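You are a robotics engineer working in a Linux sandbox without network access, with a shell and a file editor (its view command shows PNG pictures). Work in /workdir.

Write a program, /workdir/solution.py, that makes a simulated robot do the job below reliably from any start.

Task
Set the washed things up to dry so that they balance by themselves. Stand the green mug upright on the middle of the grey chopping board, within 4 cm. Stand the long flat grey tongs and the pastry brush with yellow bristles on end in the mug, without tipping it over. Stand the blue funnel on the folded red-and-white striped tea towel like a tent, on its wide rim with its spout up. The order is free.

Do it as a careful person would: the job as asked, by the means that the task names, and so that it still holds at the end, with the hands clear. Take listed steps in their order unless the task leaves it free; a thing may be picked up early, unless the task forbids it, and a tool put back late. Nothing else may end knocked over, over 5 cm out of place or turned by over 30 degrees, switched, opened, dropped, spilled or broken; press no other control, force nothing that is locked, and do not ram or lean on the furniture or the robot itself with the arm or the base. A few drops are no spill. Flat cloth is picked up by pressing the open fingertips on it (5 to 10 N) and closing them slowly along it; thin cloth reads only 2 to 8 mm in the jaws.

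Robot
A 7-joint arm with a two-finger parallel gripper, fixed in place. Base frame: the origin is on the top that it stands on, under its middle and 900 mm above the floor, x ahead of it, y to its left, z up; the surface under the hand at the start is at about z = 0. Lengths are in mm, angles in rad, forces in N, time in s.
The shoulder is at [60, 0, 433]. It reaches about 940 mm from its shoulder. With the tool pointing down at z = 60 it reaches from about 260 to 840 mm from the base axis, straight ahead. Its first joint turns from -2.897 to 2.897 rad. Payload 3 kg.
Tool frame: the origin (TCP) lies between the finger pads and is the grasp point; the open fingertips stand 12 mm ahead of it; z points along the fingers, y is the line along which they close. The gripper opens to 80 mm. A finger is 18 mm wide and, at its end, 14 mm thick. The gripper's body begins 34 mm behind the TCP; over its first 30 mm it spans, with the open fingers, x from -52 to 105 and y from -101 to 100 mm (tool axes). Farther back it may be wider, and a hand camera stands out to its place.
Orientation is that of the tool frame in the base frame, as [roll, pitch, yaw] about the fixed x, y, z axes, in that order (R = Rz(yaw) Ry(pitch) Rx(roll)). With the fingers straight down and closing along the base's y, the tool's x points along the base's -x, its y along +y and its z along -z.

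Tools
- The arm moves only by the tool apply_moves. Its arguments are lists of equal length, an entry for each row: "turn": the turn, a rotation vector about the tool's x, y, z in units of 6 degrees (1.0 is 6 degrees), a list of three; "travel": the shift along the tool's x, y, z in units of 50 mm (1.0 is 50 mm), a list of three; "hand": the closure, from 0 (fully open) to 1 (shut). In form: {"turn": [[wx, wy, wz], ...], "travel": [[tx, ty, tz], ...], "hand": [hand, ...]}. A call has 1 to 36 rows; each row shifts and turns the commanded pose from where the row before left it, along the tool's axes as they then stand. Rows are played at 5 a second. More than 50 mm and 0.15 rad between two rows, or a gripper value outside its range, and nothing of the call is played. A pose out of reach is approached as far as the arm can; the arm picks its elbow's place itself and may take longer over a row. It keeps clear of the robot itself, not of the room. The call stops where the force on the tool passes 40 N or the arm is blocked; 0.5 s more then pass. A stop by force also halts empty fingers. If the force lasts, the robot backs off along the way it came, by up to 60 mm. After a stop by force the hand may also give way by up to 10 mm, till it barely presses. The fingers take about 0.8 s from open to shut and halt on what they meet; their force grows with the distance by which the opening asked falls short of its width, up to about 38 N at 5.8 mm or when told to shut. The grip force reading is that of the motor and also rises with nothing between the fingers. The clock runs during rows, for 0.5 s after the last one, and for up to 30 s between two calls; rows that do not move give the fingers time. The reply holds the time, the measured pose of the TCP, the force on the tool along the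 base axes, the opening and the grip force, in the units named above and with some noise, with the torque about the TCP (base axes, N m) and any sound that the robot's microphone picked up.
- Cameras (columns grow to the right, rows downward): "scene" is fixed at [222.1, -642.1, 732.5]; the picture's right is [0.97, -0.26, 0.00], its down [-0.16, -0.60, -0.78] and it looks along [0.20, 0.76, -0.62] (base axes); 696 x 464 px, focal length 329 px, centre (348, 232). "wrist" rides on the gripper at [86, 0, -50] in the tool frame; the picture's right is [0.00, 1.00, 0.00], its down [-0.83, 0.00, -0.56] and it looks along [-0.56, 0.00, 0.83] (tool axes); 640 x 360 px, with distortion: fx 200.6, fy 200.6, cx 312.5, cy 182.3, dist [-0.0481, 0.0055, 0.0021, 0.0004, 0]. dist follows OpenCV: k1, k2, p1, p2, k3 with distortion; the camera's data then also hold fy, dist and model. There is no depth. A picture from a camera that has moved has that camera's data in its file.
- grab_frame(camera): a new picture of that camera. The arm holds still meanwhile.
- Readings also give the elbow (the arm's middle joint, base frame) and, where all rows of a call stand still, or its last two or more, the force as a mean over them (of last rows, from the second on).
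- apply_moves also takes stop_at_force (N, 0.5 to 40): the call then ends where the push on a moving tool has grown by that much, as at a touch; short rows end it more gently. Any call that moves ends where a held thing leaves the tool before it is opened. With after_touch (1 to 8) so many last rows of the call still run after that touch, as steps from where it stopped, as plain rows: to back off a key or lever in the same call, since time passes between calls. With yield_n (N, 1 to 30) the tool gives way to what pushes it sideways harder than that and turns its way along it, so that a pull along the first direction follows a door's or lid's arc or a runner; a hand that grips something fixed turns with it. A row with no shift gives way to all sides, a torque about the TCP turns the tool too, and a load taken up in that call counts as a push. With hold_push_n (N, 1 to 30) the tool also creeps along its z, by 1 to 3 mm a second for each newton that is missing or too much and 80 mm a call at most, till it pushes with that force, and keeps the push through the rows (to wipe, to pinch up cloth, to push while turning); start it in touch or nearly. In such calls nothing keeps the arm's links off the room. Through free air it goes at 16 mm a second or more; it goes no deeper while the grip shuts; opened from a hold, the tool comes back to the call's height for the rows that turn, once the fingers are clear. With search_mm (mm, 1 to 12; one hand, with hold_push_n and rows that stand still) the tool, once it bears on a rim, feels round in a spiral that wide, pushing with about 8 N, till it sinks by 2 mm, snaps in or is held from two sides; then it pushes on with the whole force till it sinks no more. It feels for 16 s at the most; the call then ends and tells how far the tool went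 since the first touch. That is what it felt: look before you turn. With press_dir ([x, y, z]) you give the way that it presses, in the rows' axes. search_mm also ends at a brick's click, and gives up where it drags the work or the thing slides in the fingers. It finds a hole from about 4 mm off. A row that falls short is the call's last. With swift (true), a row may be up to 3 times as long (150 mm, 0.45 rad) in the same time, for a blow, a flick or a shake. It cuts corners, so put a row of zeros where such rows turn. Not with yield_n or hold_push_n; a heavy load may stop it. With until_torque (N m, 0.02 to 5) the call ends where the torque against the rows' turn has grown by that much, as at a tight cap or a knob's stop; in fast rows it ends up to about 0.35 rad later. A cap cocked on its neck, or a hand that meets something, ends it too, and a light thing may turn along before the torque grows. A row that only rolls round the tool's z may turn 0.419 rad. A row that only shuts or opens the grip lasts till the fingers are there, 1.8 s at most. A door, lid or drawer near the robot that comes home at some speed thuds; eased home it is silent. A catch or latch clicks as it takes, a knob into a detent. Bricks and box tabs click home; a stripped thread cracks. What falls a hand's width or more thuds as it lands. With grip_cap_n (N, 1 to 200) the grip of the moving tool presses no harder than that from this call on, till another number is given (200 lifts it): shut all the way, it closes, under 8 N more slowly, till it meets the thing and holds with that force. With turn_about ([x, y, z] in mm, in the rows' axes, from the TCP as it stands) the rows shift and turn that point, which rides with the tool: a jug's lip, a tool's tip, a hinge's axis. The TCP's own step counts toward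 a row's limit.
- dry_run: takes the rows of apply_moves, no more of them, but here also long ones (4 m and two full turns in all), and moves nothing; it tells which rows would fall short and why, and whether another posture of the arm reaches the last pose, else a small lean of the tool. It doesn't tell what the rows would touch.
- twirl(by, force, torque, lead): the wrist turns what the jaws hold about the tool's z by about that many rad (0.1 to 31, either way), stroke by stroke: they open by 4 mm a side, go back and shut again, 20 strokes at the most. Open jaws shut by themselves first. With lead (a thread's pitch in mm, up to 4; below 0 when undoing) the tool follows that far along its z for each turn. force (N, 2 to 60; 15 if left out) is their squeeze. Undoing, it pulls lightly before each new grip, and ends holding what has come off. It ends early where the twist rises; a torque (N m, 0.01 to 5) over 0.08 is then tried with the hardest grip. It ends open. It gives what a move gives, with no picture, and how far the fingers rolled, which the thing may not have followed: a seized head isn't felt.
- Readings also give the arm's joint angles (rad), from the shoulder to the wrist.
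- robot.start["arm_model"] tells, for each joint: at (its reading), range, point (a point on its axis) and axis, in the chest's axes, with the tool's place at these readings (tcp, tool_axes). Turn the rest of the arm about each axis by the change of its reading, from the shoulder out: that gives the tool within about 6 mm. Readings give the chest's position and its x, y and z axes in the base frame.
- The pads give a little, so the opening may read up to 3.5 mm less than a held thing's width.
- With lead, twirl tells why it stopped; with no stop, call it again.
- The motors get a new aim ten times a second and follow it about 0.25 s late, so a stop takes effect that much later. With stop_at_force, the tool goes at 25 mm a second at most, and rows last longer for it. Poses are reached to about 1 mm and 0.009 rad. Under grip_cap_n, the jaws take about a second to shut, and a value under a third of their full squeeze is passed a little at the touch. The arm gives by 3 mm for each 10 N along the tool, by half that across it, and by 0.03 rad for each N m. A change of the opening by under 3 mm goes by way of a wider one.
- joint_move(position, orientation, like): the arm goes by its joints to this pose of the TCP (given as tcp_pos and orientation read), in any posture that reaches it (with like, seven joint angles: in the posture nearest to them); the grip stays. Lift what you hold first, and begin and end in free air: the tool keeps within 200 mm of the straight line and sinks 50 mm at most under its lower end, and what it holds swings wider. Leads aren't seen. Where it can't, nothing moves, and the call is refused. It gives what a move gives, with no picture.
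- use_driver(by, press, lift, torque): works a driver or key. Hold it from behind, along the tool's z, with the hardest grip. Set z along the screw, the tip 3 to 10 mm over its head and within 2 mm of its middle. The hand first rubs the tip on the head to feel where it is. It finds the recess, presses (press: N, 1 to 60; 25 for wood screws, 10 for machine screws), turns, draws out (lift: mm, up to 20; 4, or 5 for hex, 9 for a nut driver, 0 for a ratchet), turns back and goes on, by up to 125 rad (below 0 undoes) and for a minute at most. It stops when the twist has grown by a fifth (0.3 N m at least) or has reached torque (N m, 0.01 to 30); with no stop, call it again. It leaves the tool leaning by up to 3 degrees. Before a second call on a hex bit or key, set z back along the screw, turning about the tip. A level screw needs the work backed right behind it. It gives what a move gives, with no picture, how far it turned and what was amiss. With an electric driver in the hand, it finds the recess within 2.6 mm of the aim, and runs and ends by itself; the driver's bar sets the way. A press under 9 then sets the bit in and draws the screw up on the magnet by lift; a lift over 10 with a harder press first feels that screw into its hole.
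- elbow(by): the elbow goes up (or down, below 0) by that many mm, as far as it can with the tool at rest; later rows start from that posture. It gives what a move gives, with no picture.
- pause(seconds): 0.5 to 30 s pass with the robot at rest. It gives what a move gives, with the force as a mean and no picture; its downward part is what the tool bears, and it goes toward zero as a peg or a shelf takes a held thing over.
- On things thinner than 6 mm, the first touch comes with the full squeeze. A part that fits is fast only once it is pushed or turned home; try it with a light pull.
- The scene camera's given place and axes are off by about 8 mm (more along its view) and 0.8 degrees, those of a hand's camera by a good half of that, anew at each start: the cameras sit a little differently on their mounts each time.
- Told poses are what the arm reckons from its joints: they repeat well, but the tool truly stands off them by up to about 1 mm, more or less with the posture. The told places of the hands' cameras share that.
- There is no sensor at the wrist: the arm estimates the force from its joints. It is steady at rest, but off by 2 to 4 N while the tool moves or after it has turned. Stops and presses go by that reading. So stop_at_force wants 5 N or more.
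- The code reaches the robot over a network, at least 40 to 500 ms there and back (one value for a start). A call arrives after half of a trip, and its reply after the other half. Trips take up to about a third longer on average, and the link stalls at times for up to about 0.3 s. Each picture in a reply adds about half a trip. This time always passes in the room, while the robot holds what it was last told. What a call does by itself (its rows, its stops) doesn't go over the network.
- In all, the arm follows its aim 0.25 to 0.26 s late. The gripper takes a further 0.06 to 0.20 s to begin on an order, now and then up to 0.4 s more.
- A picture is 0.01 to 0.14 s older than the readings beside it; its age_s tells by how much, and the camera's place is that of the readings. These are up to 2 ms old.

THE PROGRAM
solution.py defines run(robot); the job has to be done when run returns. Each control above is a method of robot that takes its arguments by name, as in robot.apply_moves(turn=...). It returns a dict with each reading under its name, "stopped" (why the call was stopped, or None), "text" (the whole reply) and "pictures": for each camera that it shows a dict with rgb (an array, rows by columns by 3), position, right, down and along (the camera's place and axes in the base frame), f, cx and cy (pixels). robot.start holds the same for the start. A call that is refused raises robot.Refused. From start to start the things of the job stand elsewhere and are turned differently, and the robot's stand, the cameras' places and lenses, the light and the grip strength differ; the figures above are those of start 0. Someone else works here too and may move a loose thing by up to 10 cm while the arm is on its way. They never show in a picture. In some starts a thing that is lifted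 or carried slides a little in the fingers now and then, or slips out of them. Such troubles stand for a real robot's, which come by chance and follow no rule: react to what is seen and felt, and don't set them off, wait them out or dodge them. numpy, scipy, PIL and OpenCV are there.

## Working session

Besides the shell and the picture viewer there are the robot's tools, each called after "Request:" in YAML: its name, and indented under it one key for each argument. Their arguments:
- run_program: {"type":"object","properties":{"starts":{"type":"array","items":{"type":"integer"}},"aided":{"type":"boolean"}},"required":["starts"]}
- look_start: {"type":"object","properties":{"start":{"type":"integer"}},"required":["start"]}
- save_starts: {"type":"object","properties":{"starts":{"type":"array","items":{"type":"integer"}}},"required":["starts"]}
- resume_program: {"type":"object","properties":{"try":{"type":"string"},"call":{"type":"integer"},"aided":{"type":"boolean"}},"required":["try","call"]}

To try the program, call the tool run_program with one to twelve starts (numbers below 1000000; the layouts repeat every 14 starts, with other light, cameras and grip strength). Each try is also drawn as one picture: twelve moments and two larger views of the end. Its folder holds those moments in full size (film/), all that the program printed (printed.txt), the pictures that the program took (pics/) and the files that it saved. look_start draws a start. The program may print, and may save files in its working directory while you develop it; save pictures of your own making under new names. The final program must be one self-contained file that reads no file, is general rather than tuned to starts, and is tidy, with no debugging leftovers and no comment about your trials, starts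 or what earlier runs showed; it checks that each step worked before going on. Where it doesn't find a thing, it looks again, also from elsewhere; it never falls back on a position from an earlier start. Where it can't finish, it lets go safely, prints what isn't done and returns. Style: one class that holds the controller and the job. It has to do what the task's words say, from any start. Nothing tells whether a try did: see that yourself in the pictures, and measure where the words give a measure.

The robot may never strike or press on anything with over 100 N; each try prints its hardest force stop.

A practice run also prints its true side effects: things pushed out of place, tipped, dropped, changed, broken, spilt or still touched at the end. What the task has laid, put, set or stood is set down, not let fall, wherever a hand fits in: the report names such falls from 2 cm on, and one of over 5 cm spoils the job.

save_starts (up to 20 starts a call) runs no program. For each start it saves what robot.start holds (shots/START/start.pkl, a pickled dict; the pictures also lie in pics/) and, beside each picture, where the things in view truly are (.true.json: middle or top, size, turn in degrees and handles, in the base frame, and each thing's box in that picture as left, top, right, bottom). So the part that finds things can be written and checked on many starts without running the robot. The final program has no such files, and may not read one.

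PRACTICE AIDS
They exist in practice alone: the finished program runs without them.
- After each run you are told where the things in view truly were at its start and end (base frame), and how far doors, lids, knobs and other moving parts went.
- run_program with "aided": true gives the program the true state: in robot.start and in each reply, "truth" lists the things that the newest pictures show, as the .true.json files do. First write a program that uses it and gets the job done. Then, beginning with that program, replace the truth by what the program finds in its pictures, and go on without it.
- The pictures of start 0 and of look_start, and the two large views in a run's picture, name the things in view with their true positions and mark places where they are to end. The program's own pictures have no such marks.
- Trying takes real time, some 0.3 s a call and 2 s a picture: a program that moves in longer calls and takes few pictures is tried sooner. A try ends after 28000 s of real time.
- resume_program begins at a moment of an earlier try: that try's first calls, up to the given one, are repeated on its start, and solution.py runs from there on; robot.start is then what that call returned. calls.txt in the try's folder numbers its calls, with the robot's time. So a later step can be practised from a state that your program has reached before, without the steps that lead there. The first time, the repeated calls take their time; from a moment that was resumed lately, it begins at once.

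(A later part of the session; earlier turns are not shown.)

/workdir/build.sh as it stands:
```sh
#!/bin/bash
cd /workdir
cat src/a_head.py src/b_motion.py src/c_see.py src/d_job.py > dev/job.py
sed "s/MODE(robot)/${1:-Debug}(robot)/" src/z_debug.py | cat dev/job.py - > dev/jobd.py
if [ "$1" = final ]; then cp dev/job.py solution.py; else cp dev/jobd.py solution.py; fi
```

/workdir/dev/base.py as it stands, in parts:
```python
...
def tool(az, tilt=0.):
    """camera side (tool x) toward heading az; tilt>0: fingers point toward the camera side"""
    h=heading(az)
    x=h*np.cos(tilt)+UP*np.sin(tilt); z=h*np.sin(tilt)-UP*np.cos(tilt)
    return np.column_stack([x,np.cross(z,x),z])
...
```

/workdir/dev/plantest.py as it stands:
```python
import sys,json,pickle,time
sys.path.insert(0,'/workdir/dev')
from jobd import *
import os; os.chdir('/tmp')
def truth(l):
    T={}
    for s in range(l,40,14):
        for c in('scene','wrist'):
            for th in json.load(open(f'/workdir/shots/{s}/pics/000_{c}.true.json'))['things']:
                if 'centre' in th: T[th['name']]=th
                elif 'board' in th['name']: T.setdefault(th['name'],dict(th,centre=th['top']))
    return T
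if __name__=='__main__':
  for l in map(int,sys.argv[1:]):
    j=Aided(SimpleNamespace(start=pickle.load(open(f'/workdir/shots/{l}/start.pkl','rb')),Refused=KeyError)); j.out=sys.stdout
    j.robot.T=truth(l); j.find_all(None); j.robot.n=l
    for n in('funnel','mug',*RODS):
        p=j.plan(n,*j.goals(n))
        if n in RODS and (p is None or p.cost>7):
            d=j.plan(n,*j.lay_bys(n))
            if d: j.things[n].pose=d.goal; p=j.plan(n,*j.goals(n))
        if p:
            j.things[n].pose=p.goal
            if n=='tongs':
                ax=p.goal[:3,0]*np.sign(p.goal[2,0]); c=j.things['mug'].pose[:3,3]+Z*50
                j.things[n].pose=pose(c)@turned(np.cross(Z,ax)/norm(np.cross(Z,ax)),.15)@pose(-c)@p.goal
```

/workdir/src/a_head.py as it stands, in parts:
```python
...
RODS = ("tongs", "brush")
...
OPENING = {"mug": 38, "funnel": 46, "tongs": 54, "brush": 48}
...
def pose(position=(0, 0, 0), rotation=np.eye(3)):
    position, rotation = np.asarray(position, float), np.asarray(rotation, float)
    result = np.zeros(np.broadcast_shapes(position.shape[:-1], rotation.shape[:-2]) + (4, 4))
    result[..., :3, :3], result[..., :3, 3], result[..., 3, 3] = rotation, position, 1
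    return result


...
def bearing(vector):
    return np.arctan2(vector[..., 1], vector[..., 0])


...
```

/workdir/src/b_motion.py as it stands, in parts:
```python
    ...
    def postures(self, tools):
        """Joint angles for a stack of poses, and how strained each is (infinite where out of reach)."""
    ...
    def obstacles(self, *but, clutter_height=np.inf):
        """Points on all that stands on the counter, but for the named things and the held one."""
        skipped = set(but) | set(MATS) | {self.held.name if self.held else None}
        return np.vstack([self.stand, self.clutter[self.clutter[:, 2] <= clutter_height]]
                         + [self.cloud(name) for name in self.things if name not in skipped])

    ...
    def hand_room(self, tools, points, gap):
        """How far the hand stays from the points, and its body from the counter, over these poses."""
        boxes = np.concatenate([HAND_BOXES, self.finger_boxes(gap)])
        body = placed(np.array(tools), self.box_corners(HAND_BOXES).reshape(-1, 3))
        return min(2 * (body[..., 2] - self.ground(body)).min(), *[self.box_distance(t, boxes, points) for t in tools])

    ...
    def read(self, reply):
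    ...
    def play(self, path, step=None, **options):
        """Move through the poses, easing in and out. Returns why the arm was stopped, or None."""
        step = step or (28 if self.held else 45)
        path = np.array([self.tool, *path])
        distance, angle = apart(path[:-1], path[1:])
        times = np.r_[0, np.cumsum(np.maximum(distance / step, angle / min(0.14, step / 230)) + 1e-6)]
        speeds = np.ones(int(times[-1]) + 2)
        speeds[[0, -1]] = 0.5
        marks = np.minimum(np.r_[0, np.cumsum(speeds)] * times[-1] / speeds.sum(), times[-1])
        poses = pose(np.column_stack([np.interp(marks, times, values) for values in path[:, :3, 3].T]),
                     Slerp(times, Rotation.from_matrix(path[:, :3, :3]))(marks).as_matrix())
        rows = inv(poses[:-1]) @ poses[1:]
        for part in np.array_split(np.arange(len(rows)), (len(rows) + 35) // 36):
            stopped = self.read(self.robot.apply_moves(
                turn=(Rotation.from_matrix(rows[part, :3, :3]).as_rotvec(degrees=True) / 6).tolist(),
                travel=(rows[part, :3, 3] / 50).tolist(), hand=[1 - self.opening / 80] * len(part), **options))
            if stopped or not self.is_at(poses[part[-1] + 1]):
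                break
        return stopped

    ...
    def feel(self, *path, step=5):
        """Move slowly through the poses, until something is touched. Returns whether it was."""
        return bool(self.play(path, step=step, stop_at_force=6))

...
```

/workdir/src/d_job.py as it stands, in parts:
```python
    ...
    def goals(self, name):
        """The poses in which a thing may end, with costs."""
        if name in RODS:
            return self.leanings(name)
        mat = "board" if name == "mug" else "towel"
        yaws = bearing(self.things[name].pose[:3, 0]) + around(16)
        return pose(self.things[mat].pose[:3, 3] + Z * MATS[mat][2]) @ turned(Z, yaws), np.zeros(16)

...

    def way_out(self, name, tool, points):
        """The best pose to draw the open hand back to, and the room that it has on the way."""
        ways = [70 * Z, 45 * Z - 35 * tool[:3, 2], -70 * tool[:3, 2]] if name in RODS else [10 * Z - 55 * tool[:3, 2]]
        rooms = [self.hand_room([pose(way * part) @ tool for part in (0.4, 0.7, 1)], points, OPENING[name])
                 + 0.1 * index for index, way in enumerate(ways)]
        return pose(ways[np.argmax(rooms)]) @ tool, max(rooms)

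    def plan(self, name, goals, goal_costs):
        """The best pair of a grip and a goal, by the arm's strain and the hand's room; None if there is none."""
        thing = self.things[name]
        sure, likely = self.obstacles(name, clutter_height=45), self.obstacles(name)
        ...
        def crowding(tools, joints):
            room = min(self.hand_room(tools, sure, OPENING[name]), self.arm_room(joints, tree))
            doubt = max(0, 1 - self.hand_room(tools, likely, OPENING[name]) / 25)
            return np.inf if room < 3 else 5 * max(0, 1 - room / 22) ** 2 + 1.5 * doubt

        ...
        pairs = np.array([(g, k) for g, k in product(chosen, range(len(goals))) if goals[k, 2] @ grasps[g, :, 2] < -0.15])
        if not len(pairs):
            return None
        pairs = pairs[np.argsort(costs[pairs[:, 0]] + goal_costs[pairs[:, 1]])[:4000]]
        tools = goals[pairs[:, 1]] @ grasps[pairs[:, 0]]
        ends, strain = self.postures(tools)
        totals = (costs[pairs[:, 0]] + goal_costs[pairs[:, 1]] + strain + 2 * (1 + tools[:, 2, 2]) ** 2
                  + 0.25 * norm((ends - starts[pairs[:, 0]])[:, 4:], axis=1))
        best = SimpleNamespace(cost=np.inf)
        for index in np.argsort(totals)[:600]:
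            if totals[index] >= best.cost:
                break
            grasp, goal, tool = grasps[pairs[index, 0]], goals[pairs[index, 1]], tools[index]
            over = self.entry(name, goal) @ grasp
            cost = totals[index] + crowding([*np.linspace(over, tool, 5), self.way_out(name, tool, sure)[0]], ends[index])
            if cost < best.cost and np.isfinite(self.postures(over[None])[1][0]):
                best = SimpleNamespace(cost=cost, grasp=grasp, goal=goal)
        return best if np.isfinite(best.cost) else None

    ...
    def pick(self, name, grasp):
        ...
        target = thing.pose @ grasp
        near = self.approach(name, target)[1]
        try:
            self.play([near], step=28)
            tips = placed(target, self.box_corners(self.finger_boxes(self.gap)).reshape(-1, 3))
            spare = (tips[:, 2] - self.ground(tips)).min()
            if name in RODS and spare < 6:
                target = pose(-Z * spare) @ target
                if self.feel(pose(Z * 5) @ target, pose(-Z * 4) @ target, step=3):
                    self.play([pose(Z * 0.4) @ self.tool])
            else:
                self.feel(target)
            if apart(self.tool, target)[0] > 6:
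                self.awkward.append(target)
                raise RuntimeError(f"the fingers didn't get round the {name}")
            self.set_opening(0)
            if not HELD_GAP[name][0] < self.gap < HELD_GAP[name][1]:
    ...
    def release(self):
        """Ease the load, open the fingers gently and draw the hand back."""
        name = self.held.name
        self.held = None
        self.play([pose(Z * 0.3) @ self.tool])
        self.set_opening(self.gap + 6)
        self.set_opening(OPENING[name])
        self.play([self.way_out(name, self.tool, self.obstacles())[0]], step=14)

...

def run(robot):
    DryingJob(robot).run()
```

View /workdir/pics/v.png

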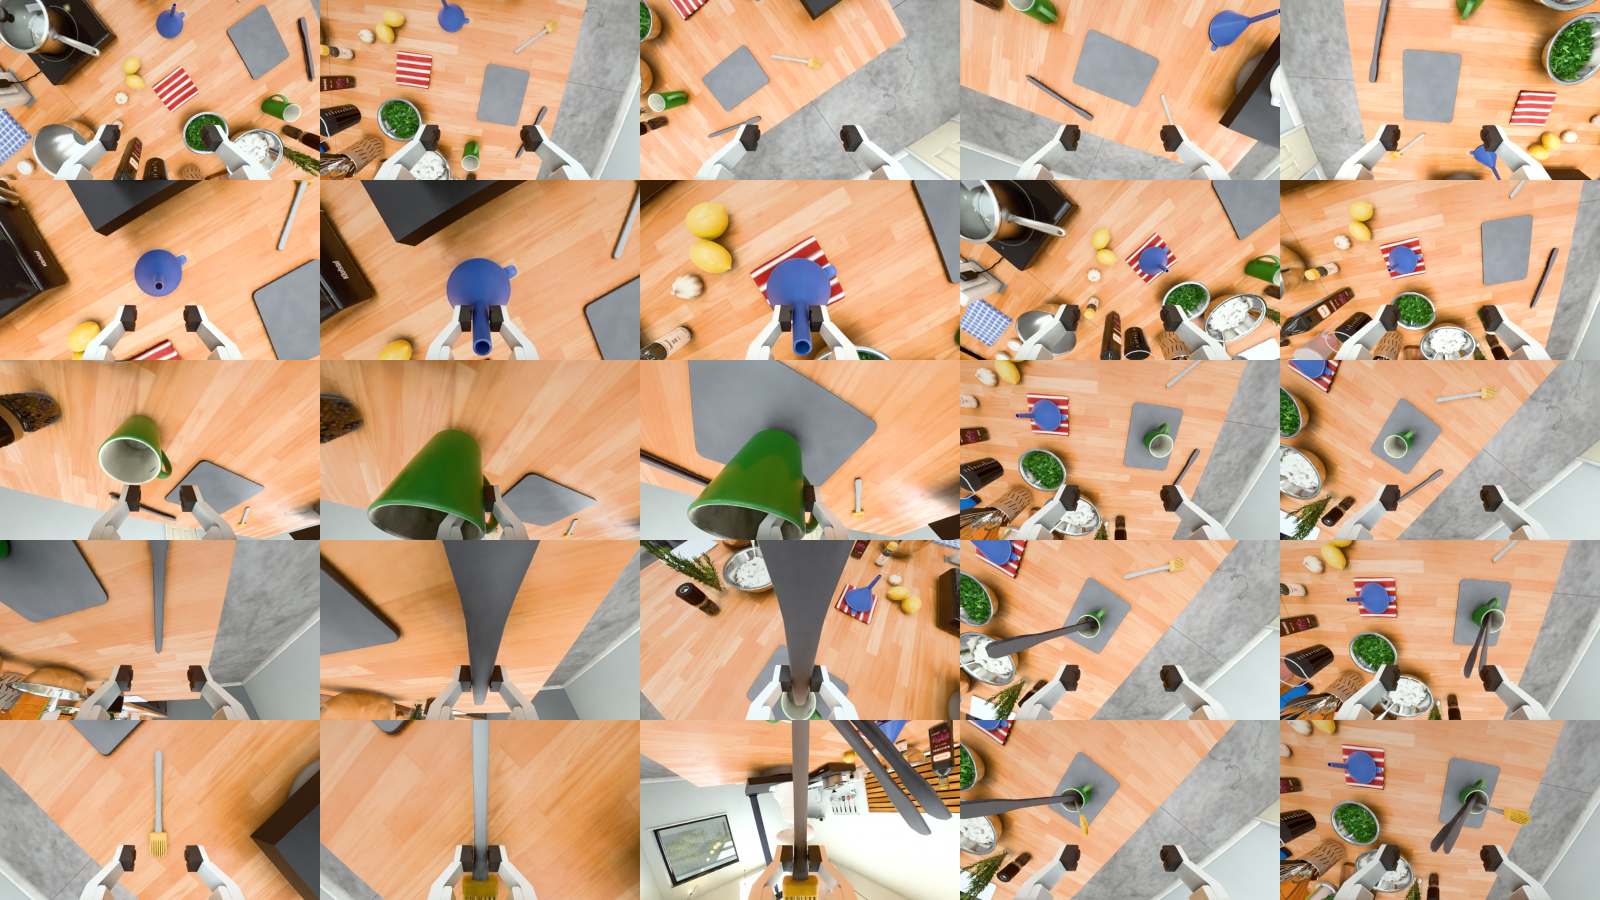

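```bash
cd /workdir; cat > dev/ed.py <<'EOF'
import re
def sub(f,a,b):
    f='/workdir/src/'+f; s=open(f).read(); assert s.count(a)==1,(s.count(a),a[:60]); open(f,'w').write(s.replace(a,b))
def method(f,name,new):
    f='/workdir/src/'+f; s=open(f).read()
    m=re.search(r'^    def %s\(.*?(?=^    def |^    @|^    # ---|^def |^class |\Z)'%name,s,re.S|re.M); assert m,name
    tail=re.search(r'\n*\Z',m.group(0)).group(0)
    open(f,'w').write(s[:m.start()]+(new.strip('\n')+tail if new else '')+s[m.end():])
EOF
python3 - <<'EOF'
import sys; sys.path.insert(0,'dev')
from ed import *
method('d_job.py','way_out','''
    def way_out(self, name, tool, points):
        """The roomiest path on which the open hand can draw back and up from a thing that it has set down."""
        if name not in RODS:
            return np.linspace(tool, pose(10 * Z - 55 * tool[:3, 2]) @ tool, 3)[1:]
        backs = [pose(way) @ tool for way in (30 * Z - 40 * tool[:3, 2], 60 * Z, -70 * tool[:3, 2])]
        paths = [np.vstack([np.linspace(tool, back, 3)[1:], pose(np.outer(range(30, 160, 30), Z)) @ back])
                 for back in backs]
        return max(paths, key=lambda path: min(25, self.hand_room(path, points, OPENING[name])))
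''')
sub('d_job.py','''        best = SimpleNamespace(cost=np.inf)
''','''        if name in RODS and abs(goals[0, 2, 0]) > 0.5:  # a rod that is let go must fall away from the hand
            leans = bearing(goals[:, :3, 0] * goals[:, 2:3, 0])[pairs[:, 1]]
            totals += 3 * (1 - np.cos(leans - bearing(tools[:, :3, 2])))
        best = SimpleNamespace(cost=np.inf)
''')
sub('d_job.py','''            cost = totals[index] + crowding([*np.linspace(over, tool, 5), self.way_out(name, tool, sure)[0]], ends[index])
            if cost < best.cost and np.isfinite(self.postures(over[None])[1][0]):
''','''            way_out = self.way_out(name, tool, sure)
            cost = totals[index] + crowding([*np.linspace(over, tool, 5), *way_out], ends[index])
            if cost < best.cost:
                cost += 0.5 * self.postures(np.array([over, way_out[1], way_out[-1]]))[1].max()
            if cost < best.cost:
''')
sub('d_job.py',"self.play([self.way_out(name, self.tool, self.obstacles())[0]], step=14)","self.play(self.way_out(name, self.tool, self.obstacles(name)), step=16)")
sub('d_job.py',"if self.feel(pose(Z * 5) @ target, pose(-Z * 4) @ target, step=3):","if self.feel(pose(Z * 4) @ target) or self.feel(pose(-Z * 4) @ target, step=1):")
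sub('b_motion.py',"min(0.14, step / 230)","np.clip(step / 230, 0.02, 0.14)")
sub('z_debug.py',"def run(robot):\n    MODE",'''class Worst(Aided):
    def leanings(s,name):
        P,c=super().leanings(name); d=bearing(P[:,:3,0]*P[:,2:3,0])-bearing(s.things['mug'].pose[:3,0])
        k=np.cos(d)>.8; return P[k],c[k]-c[k].min()
def run(robot):
    MODE''')
EOF
./build.sh Worst; python3 dev/plantest.py 0 1 2 3 4 5 6 7 8 9 10 11 12 13 | grep -e tongs -e brush | cut -c1-150 | sed 's/ cpu.*//; s/ 0s//; s/plan //; s/at \[.*tilt/tilt/; s/wrist.*axis//' | head -16
```

```text
[0] tongs cost 1.6 tilt 0.20 -> 0.97  [-0.1   0.38 -0.92]
[0] brush cost 5.4 tilt 0.50 -> 0.97  [-0.07 -0.07  1.  ]
[1] tongs cost 1.3 tilt 0.20 -> 0.97  [ 0.1  -0.38 -0.92]
[1] brush cost 4.2 tilt 0.50 -> 0.97  [-0.1   0.03  1.  ]
[2] tongs cost 4.2 tilt 0.50 -> 0.67  [ 0.1  -0.38 -0.92]
[2] brush cost 4.9 tilt 0.50 -> 0.97  [0.05 0.09 1.  ]
[3] tongs cost 1.1 tilt 0.20 -> 0.97  [-0.28 -0.28  0.92]
[3] brush cost 6.3 tilt 0.20 -> 1.27  [ 0.03 -0.1   1.  ]
[4] tongs cost 1.6 tilt 0.35 -> 0.82  [-0.28 -0.28 -0.92]
[4] brush cost 4.0 tilt 0.50 -> 0.97  [0.  0.1 1. ]
[5] tongs cost 1.1 tilt 0.20 -> 0.97  [ 0.    0.39 -0.92]
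[5] brush cost 4.7 tilt 0.20 -> 1.27  [ 0.07 -0.07  1.  ]
[6] tongs cost 0.9 tilt 0.20 -> 0.97  [ 0.34  0.19 -0.92]
[6] brush cost 10.9 tilt 0.18 -> 1.29  [-0.07  0.07  1.  ]
[6] brush cost 1.2 tilt 0.35 -> 0.35  [-0.92  0.39  0.  ]
[6] brush cost 3.6 tilt 0.50 -> 0.97  [-0.09  0.05  1.  ]
```

Request:
run_program:
  starts: [146,148,152,149]
  aided: true

```text
start 146: the program ran to its end; ended at 186 s after 114 calls; force stops 0; side effects: none; picture: runs/007_start146/film.png
truly, at the start (base frame, mm): mug middle [740.0, 367.0, 48.0], turned 55.0 degrees; grey chopping board top [570.0, 90.0, 8.0], turned 180.0 degrees; grey tongs middle [501.0, 490.0, 7.0], turned 24.0 degrees; mug top [730.0, 353.0, 7.0], turned 55.0 degrees; yellow pastry brush middle [249.0, 296.0, 5.0], turned 173.0 degrees; funnel middle [310.0, 124.0, 63.0], turned -71.0 degrees; folded tea towel middle [550.0, -130.0, 8.0], turned 180.0 degrees; grey chopping board middle [570.0, 90.0, 4.0], turned 180.0 degrees; lemon middle [349.0, -221.0, 28.0]; lemon middle [410.0, -253.0, 28.0]; steel bowl of chopped herbs middle [769.0, -141.0, 35.0], turned 180.0 degrees
truly, at the end (base frame, mm): mug middle [584.0, 99.0, 56.0], turned 29.0 degrees; grey chopping board top [570.0, 90.0, 8.0], turned 180.0 degrees; grey tongs middle [599.0, 136.0, 143.0], turned -123.0 degrees; mug top [568.0, 91.0, 15.0], turned 29.0 degrees; yellow pastry brush middle [574.0, 124.0, 111.0], turned 60.0 degrees; funnel middle [546.0, -139.0, 79.0], turned -116.0 degrees; folded tea towel middle [550.0, -130.0, 8.0], turned 180.0 degrees; sprung leg of the tongs middle [595.0, 129.0, 152.0], turned to 2.3 degrees (shut 0.0, open 9.0); grey chopping board middle [570.0, 90.0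, 4.0], turned 180.0 degrees
truly, parts that move: sprung leg of the tongs turns from 0 (shut) to 9 (open) degrees: -0 at the start, -0 to 3.7 on the way, 2.3 at the end; head of the pepper mill turns from 0 (shut) to 360 (open) degrees: 0 at the start, 0 to 0 on the way, 0 at the end
Trying again: the brush left the fingers.
Everything is set up to dry.

start 148: the program ran to its end; ended at 177 s after 105 calls; force stops 1, the hardest at 40 N; side effects: none; picture: runs/007_start148/film.png
truly, at the start (base frame, mm): mug middle [589.0, 329.0, 48.0], turned 38.0 degrees; grey chopping board top [618.0, 108.0, 8.0], turned 1.0 degrees; grey tongs middle [233.0, 463.0, 7.0], turned 151.0 degrees; yellow pastry brush middle [334.0, 226.0, 5.0], turned -32.0 degrees; funnel middle [335.0, -72.0, 63.0], turned -1.0 degrees; folded tea towel middle [550.0, -180.0, 8.0], turned 180.0 degrees; grey chopping board middle [618.0, 108.0, 4.0], turned 1.0 degrees; sprung leg of the tongs middle [236.0, 461.0, 13.0], turned to -0.0 degrees (shut 0.0, open 9.0)
truly, at the end (base frame, mm): mug middle [635.0, 106.0, 56.0], turned -3.0 degrees; grey chopping board top [618.0, 108.0, 8.0], turned 1.0 degrees; grey tongs middle [664.0, 78.0, 145.0], turned -32.0 degrees; mug top [617.0, 107.0, 15.0], turned -3.0 degrees; yellow pastry brush middle [632.0, 77.0, 113.0], turned -32.0 degrees; funnel middle [560.0, -181.0, 79.0], turned -1.0 degrees; folded tea towel middle [550.0, -180.0, 8.0], turned 180.0 degrees; sprung leg of the tongs middle [658.0, 82.0, 146.0], turned to -0.0 degrees (shut 0.0, open 9.0); steel bowl of chopped herbs middle [769.0, -191.0, 35.0], turned 180.0 degrees; grey chopping board middle [618.0, 108.0, 4.0], turned 1.0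 degrees; lemon middle [410.0, -303.0, 28.0]
truly, parts that move: sprung leg of the tongs turns from 0 (shut) to 9 (open) degrees: -0 at the start, -0 to -0 on the way, -0 at the end; induction plate heat dial turns from 210 (shut) to 0 (open) degrees: 210 at the start, 210 to 210 on the way, 210 at the end; head of the pepper mill turns from 0 (shut) to 360 (open) degrees: 0 at the start, 0 to 0 on the way, 0 at the end; second drawer slides from 0 (shut) to 495 (open) mm: 0 at the start, 0 to 0 on the way, 0 at the end
Trying again: the mug isn't where it was seen.
Everything is set up to dry.

start 152: the program ran to its end; ended at 188 s after 122 calls; force stops 0; side effects: none; picture: runs/007_start152/film.png
truly, at the start (base frame, mm): mug middle [773.0, 99.0, 48.0], turned 12.0 degrees; grey chopping board top [520.0, -10.0, 8.0], turned 180.0 degrees; grey tongs middle [613.0, 380.0, 7.0], turned 53.0 degrees; mug top [755.0, 96.0, 7.0], turned 12.0 degrees; yellow pastry brush middle [251.0, 165.0, 5.0], turned 179.0 degrees; funnel middle [261.0, 21.0, 63.0], turned 65.0 degrees; folded tea towel middle [500.0, -230.0, 8.0], turned 180.0 degrees; grey chopping board middle [520.0, -10.0, 4.0], turned 180.0 degrees; lemon middle [360.0, -353.0, 28.0]; lemon middle [299.0, -321.0, 28.0]; steel bowl of chopped herbs middle [719.0, -241.0, 35.0], turned 180.0 degrees; lid middle [600.0, -550.0, 282.0], turned 180.0 degrees
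truly, at the end (base frame, mm): mug middle [538.0, -11.0, 56.0], turned -9.0 degrees; grey chopping board top [520.0, -10.0, 8.0], turned 180.0 degrees; grey tongs middle [558.0, -48.0, 144.0], turned 136.0 degrees; mug top [520.0, -9.0, 15.0], turned -9.0 degrees; yellow pastry brush middle [551.0, -21.0, 111.0], turned -41.0 degrees; funnel middle [506.0, -224.0, 79.0], turned 43.0 degrees; folded tea towel middle [500.0, -230.0, 8.0], turned 180.0 degrees; sprung leg of the tongs middle [549.0, -43.0, 154.0], turned to 3.1 degrees (shut 0.0, open 9.0); grey chopping board middle [520.0, -10.0, 4.0], turned 180.0 degrees; steel bowl of chopped herbs middle [719.0, -241.0, 35.0], turned 180.0 degrees; lemon middle [360.0, -353.0, 28.0]; lemon middle [299.0, -321.0, 28.0]
truly, parts that move: sprung leg of the tongs turns from 0 (shut) to 9 (open) degrees: -0 at the start, -0 to 3.8 on the way, 3.1 at the end; induction plate heat dial turns from 210 (shut) to 0 (open) degrees: 210 at the start, 210 to 210 on the way, 210 at the end; head of the pepper mill turns from 0 (shut) to 360 (open) degrees: 0 at the start, 0 to 0 on the way, 0 at the end
Everything is set up to dry.

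start 149: the program ran to its end; ended at 211 s after 122 calls; force stops 0; side effects: none; picture: runs/007_start149/film.png
truly, at the start (base frame, mm): mug middle [649.0, 215.0, 48.0], turned 86.0 degrees; grey chopping board top [520.0, -110.0, 8.0], turned 180.0 degrees; grey tongs middle [750.0, 336.0, 7.0], turned 3.0 degrees; mug top [648.0, 197.0, 7.0], turned 86.0 degrees; yellow pastry brush middle [415.0, 75.0, 5.0], turned -160.0 degrees; funnel middle [275.0, -93.0, 63.0], turned 78.0 degrees; folded tea towel middle [500.0, -330.0, 8.0], turned 180.0 degrees; lemon middle [299.0, -421.0, 28.0]; lemon middle [360.0, -453.0, 28.0]; grey chopping board middle [520.0, -110.0, 4.0], turned 180.0 degrees; garlic bulb middle [380.0, -550.0, 26.0], turned 180.0 degrees; steel bowl of chopped herbs middle [719.0, -341.0, 35.0], turned 180.0 degrees; lid middle [470.0, -650.0, 95.0], turned 180.0 degrees; spice jar middle [470.0, -650.0, 50.0], turned 180.0 degrees
truly, at the end (base frame, mm): mug middle [538.0, -104.0, 56.0], turned 20.0 degrees; grey chopping board top [520.0, -110.0, 8.0], turned 180.0 degrees; grey tongs middle [560.0, -70.0, 143.0], turned -134.0 degrees; mug top [522.0, -110.0, 15.0], turned 20.0 degrees; yellow pastry brush middle [554.0, -102.0, 113.0], turned 43.0 degrees; funnel middle [502.0, -321.0, 79.0], turned 78.0 degrees; folded tea towel middle [500.0, -330.0, 8.0], turned 180.0 degrees; sprung leg of the tongs middle [555.0, -75.0, 151.0], turned to 1.5 degrees (shut 0.0, open 9.0); grey chopping board middle [520.0, -110.0, 4.0], turned 180.0 degrees
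truly, parts that move: sprung leg of the tongs turns from 0 (shut) to 9 (open) degrees: -0 at the start, -0 to 4.1 on the way, 1.5 at the end; induction plate heat dial turns from 210 (shut) to 0 (open) degrees: 210 at the start, 210 to 210 on the way, 210 at the end; head of the pepper mill turns from 0 (shut) to 360 (open) degrees: 0 at the start, 0 to 0 on the way, 0 at the end; right double base unit door turns from 0 (shut) to 108 (open) degrees: 0 at the start, 0 to 0 on the way, 0 at the end; second drawer slides from 0 (shut) to 495 (open) mm: 0 at the start, 0 to 0 on the way, 0 at the end
Everything is set up to dry.
```

```bash
cd /workdir && wc -l src/* && cat src/a_head.py && cat build.sh
```

```text
  180 src/a_head.py
  199 src/b_motion.py
   39 src/c_see.py
  295 src/d_job.py
   88 src/z_debug.py
  801 total
"""Set the washed things up to dry: funnel on the towel, mug on the board, tongs and brush in the mug.

Lengths are in mm, angles in rad, and poses are 4 x 4 matrices (or stacks of them) in the base frame.
"""
from itertools import product
from types import SimpleNamespace

import cv2
import numpy as np
from numpy.linalg import inv, norm
from scipy.optimize import least_squares
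from scipy.spatial import cKDTree
from scipy.spatial.transform import Rotation, Slerp

X, Y, Z = np.eye(3)
TURN = 2 * np.pi
RODS = ("tongs", "brush")
MATS = {"board": (135, 100, 8), "towel": (79, 82, 16)}  # half length, half width, height
MUG_RADIUS, MUG_BORE, MUG_HEIGHT, MUG_FLOOR = 39, 34.5, 95, 7
HALF_LENGTH = {"tongs": 152, "brush": 111}
OPENING = {"mug": 38, "funnel": 46, "tongs": 54, "brush": 48}
HELD_GAP = {"mug": (2, 13), "funnel": (8, 23), "tongs": (5, 28), "brush": (3, 20)}

# The hand as boxes in the tool frame: body (two), rear mount, camera, its stalk, flange and wrist.
HAND_BOXES = np.array([
    [[-21, -102, -55], [21, 102, -34]], [[-31, -104, -105], [31, 104, -55]],
    [[-53, -55, -90], [-30, 55, -37]], [[72, -18, -82], [112, 18, -40]],
    [[30, -9, -103], [80, 9, -62]], [[-50, -92, -165], [50, 92, -100]],
    [[-56, -56, -290], [56, 56, -165]]], float)
BASE_PLATE = np.array([[-192, -128, 68], [154, 212, 105]], float)


def pose(position=(0, 0, 0), rotation=np.eye(3)):
    position, rotation = np.asarray(position, float), np.asarray(rotation, float)
    result = np.zeros(np.broadcast_shapes(position.shape[:-1], rotation.shape[:-2]) + (4, 4))
    result[..., :3, :3], result[..., :3, 3], result[..., 3, 3] = rotation, position, 1
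    return result


def turned(axis, angle=1.0):
    return pose(rotation=Rotation.from_rotvec(np.asarray(angle)[..., None] * axis).as_matrix())


def nudged(poses, shift, turn):
    """Poses shifted, and turned about their own origins, along the base axes."""
    return pose(poses[..., :3, 3] + shift, (turned(turn) @ poses)[..., :3, :3])


def placed(poses, points):
    return points @ np.swapaxes(poses[..., :3, :3], -1, -2) + poses[..., None, :3, 3]


def apart(first, second):
    """The distance and the angle between poses."""
    trace = (first[..., :3, :3] * second[..., :3, :3]).sum((-1, -2))
    return norm(first[..., :3, 3] - second[..., :3, 3], axis=-1), np.arccos(np.clip((trace - 1) / 2, -1, 1))


def heading(angle):
    return np.stack([np.cos(angle), np.sin(angle), np.zeros_like(angle)], -1)


def bearing(vector):
    return np.arctan2(vector[..., 1], vector[..., 0])


def wrapped(angle):
    return (angle + np.pi) % TURN - np.pi


def around(count):
    return np.arange(count) * TURN / count


def swing(source, target):
    """The shortest turn that takes one unit vector to another."""
    axis = np.cross(source, target)
    sine = norm(axis, axis=-1)
    return turned(axis, np.arctan2(sine, (source * target).sum(-1)) / np.maximum(sine, 1e-9))


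def downward(side, tilt=0.0):
    """The tool pointing down, its camera toward the bearing `side`, its fingers tilted toward that side."""
    return turned(Z, side) @ turned(X, np.pi) @ turned(Y, tilt)


def ramp(value, low, high):
    return np.clip((value - low) / (high - low), 0, 1).astype(np.float32)


def disc(radius):
    return cv2.getStructuringElement(cv2.MORPH_ELLIPSE, (2 * int(radius) + 1,) * 2)


class DryingJob:
    """The controller and the job. A step that doesn't work raises RuntimeError and is tried anew."""

    def __init__(self, robot):
        self.robot = robot
        self.random = np.random.default_rng(0)
        start, arm = robot.start, robot.start["arm_model"]
        chest = pose(start["chest position"], Rotation.from_matrix(np.transpose(start["chest axes"])).as_matrix())
        self.arm = SimpleNamespace(
            zero=np.array(arm["at"]), limits=np.array(arm["range"]), points=placed(chest, np.array(arm["point"])),
            axes=np.array(arm["axis"]) @ chest[:3, :3].T,
            tool=chest @ pose(arm["tcp"], Rotation.from_matrix(np.transpose(arm["tool_axes"])).as_matrix()))
        self.pivot = self.arm.points[0] * [1, 1, 0]
        self.shapes = self.make_shapes()
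        self.stand = self.make_stand()
        self.clutter = np.zeros((0, 3))
        self.counter = np.zeros((0, 3))
        self.mount_error = np.eye(4)
        self.things = {}
        self.held = None
        self.awkward = []
        self.opening = 80.0
        self.read(start)

    # ------------------------------------------------------------------ shapes

    @staticmethod
    def make_shape(lofts, rests):
        """A shape from lofts (a colour and a series of rings) and the turns in which it can rest."""
        pieces = [(colour, np.vstack(pair)) for colour, rings in lofts for pair in zip(rings, rings[1:])]
        cloud, colours = [], []
        for colour, corners in pieces:
            first, last = np.split(corners, 2)
            points = np.linspace(first, last, int(norm(last - first, axis=1).max() / 9) + 2).reshape(-1, 3)
            cloud.append(points)
            colours += [colour] * len(points)
        cloud = np.vstack(cloud)
        rests = [pose(-Z * placed(rest, cloud)[:, 2].min()) @ rest for rest in rests]
        return SimpleNamespace(pieces=pieces, cloud=cloud, colours=np.array(colours), rests=np.array(rests))

    def make_shapes(self):
        """The forms that each thing can have. Rods lie along x, with the hinge or the bristles at +x."""
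        def circles(*levels):
            return [heading(around(24)) * radius + Z * height for height, radius in levels]

        def bar(*stations):
            return [np.array([[x, -half, low], [x, half, low], [x, half, high], [x, -half, high]], float)
                    for x, half, low, high in stations]

        def mat(name, colour, corner):
            length, width, height = MATS[name]
            angles = around(24) + TURN / 48
            outline = heading(angles) * corner + np.sign(heading(angles)) * [length - corner, width - corner, 0]
            return self.make_shape([(colour, [outline, outline + Z * height])], [np.eye(4)])

        def leg(side):
            return bar(*[(x, half, side * (4 + 0.065 * (137 - x)), side * (7.5 + 0.065 * (137 - x)))
                         for x, half in outline])

        level, on_side = np.eye(4), turned(Y, np.pi / 2)
        outline = [(-152, 4), (-144, 11.5), (-100, 12.8), (-70, 7.5), (142, 8.6)]
        hinge_tab = ("grey", bar((142, 3.5, -3, 3), (152, 3.5, -3, 3)))
        handle = [np.array([[38 + out * np.cos(angle), y, 54 + (out - 5) * np.sin(angle)]
                            for out, y in ((30, -6), (30, 6), (39, 6), (39, -6))])
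                  for angle in np.linspace(-np.pi / 2, np.pi / 2, 7)]
        mug = [("green", handle), ("green", circles((0, MUG_RADIUS - 2), (MUG_HEIGHT, MUG_RADIUS))),
               ("mouth", circles((MUG_HEIGHT, MUG_BORE), (MUG_HEIGHT, MUG_BORE + 3)))]
        funnel = [("blue", circles((0, 57.5), (5, 57), (68, 8.3), (125, 5.7))),
                  ("blue", bar((55, 12, 0, 3), (71, 11, 0, 3), (77, 5, 0, 3)))]
        brush = [("grey", bar((-111, 2, -2, 2), (-104, 7.2, -2.5, 2.5), (10, 5.8, -2.5, 2.5), (53, 7.2, -2.5, 2.5))),
                 ("yellow", bar((53, 17.5, -6, 6), (100, 17.5, -5, 5), (111, 8, -4, 4)))]
        return {
            "board": [mat("board", "slate", 18)],
            "towel": [mat("towel", "striped", 6)],
            "mug": [self.make_shape(mug, [level, on_side @ turned(Z, 1.1), on_side @ turned(Z, -1.1)])],
            "funnel": [self.make_shape(funnel, [level] + [turned(Y, 1.97) @ turned(Z, a) for a in (1, -1, np.pi)])],
            "tongs": [self.make_shape([("grey", bar(*[(x, half, -7, 7) for x, half in outline])), hinge_tab], [level]),
                      self.make_shape([("grey", leg(1)), ("grey", leg(-1)), hinge_tab], [turned(X, np.pi / 2)])],
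            "brush": [self.make_shape(brush, [turned(Y, -0.018)])]}

    def make_stand(self):
        """Points on the robot's base plate and column."""
        plate = np.array(list(product(*[np.linspace(*span, n) for span, n in zip(BASE_PLATE.T, (18, 18, 2))])))
        column = [self.pivot + 85 * heading(around(24)) + Z * height for height in range(120, 520, 25)]
        return np.vstack([plate] + column)

#!/bin/bash
cd /workdir
cat src/a_head.py src/b_motion.py src/c_see.py src/d_job.py > dev/job.py
sed "s/MODE(robot)/${1:-Debug}(robot)/" src/z_debug.py | cat dev/job.py - > dev/jobd.py
if [ "$1" = final ]; then cp dev/job.py solution.py; else cp dev/jobd.py solution.py; fi
```

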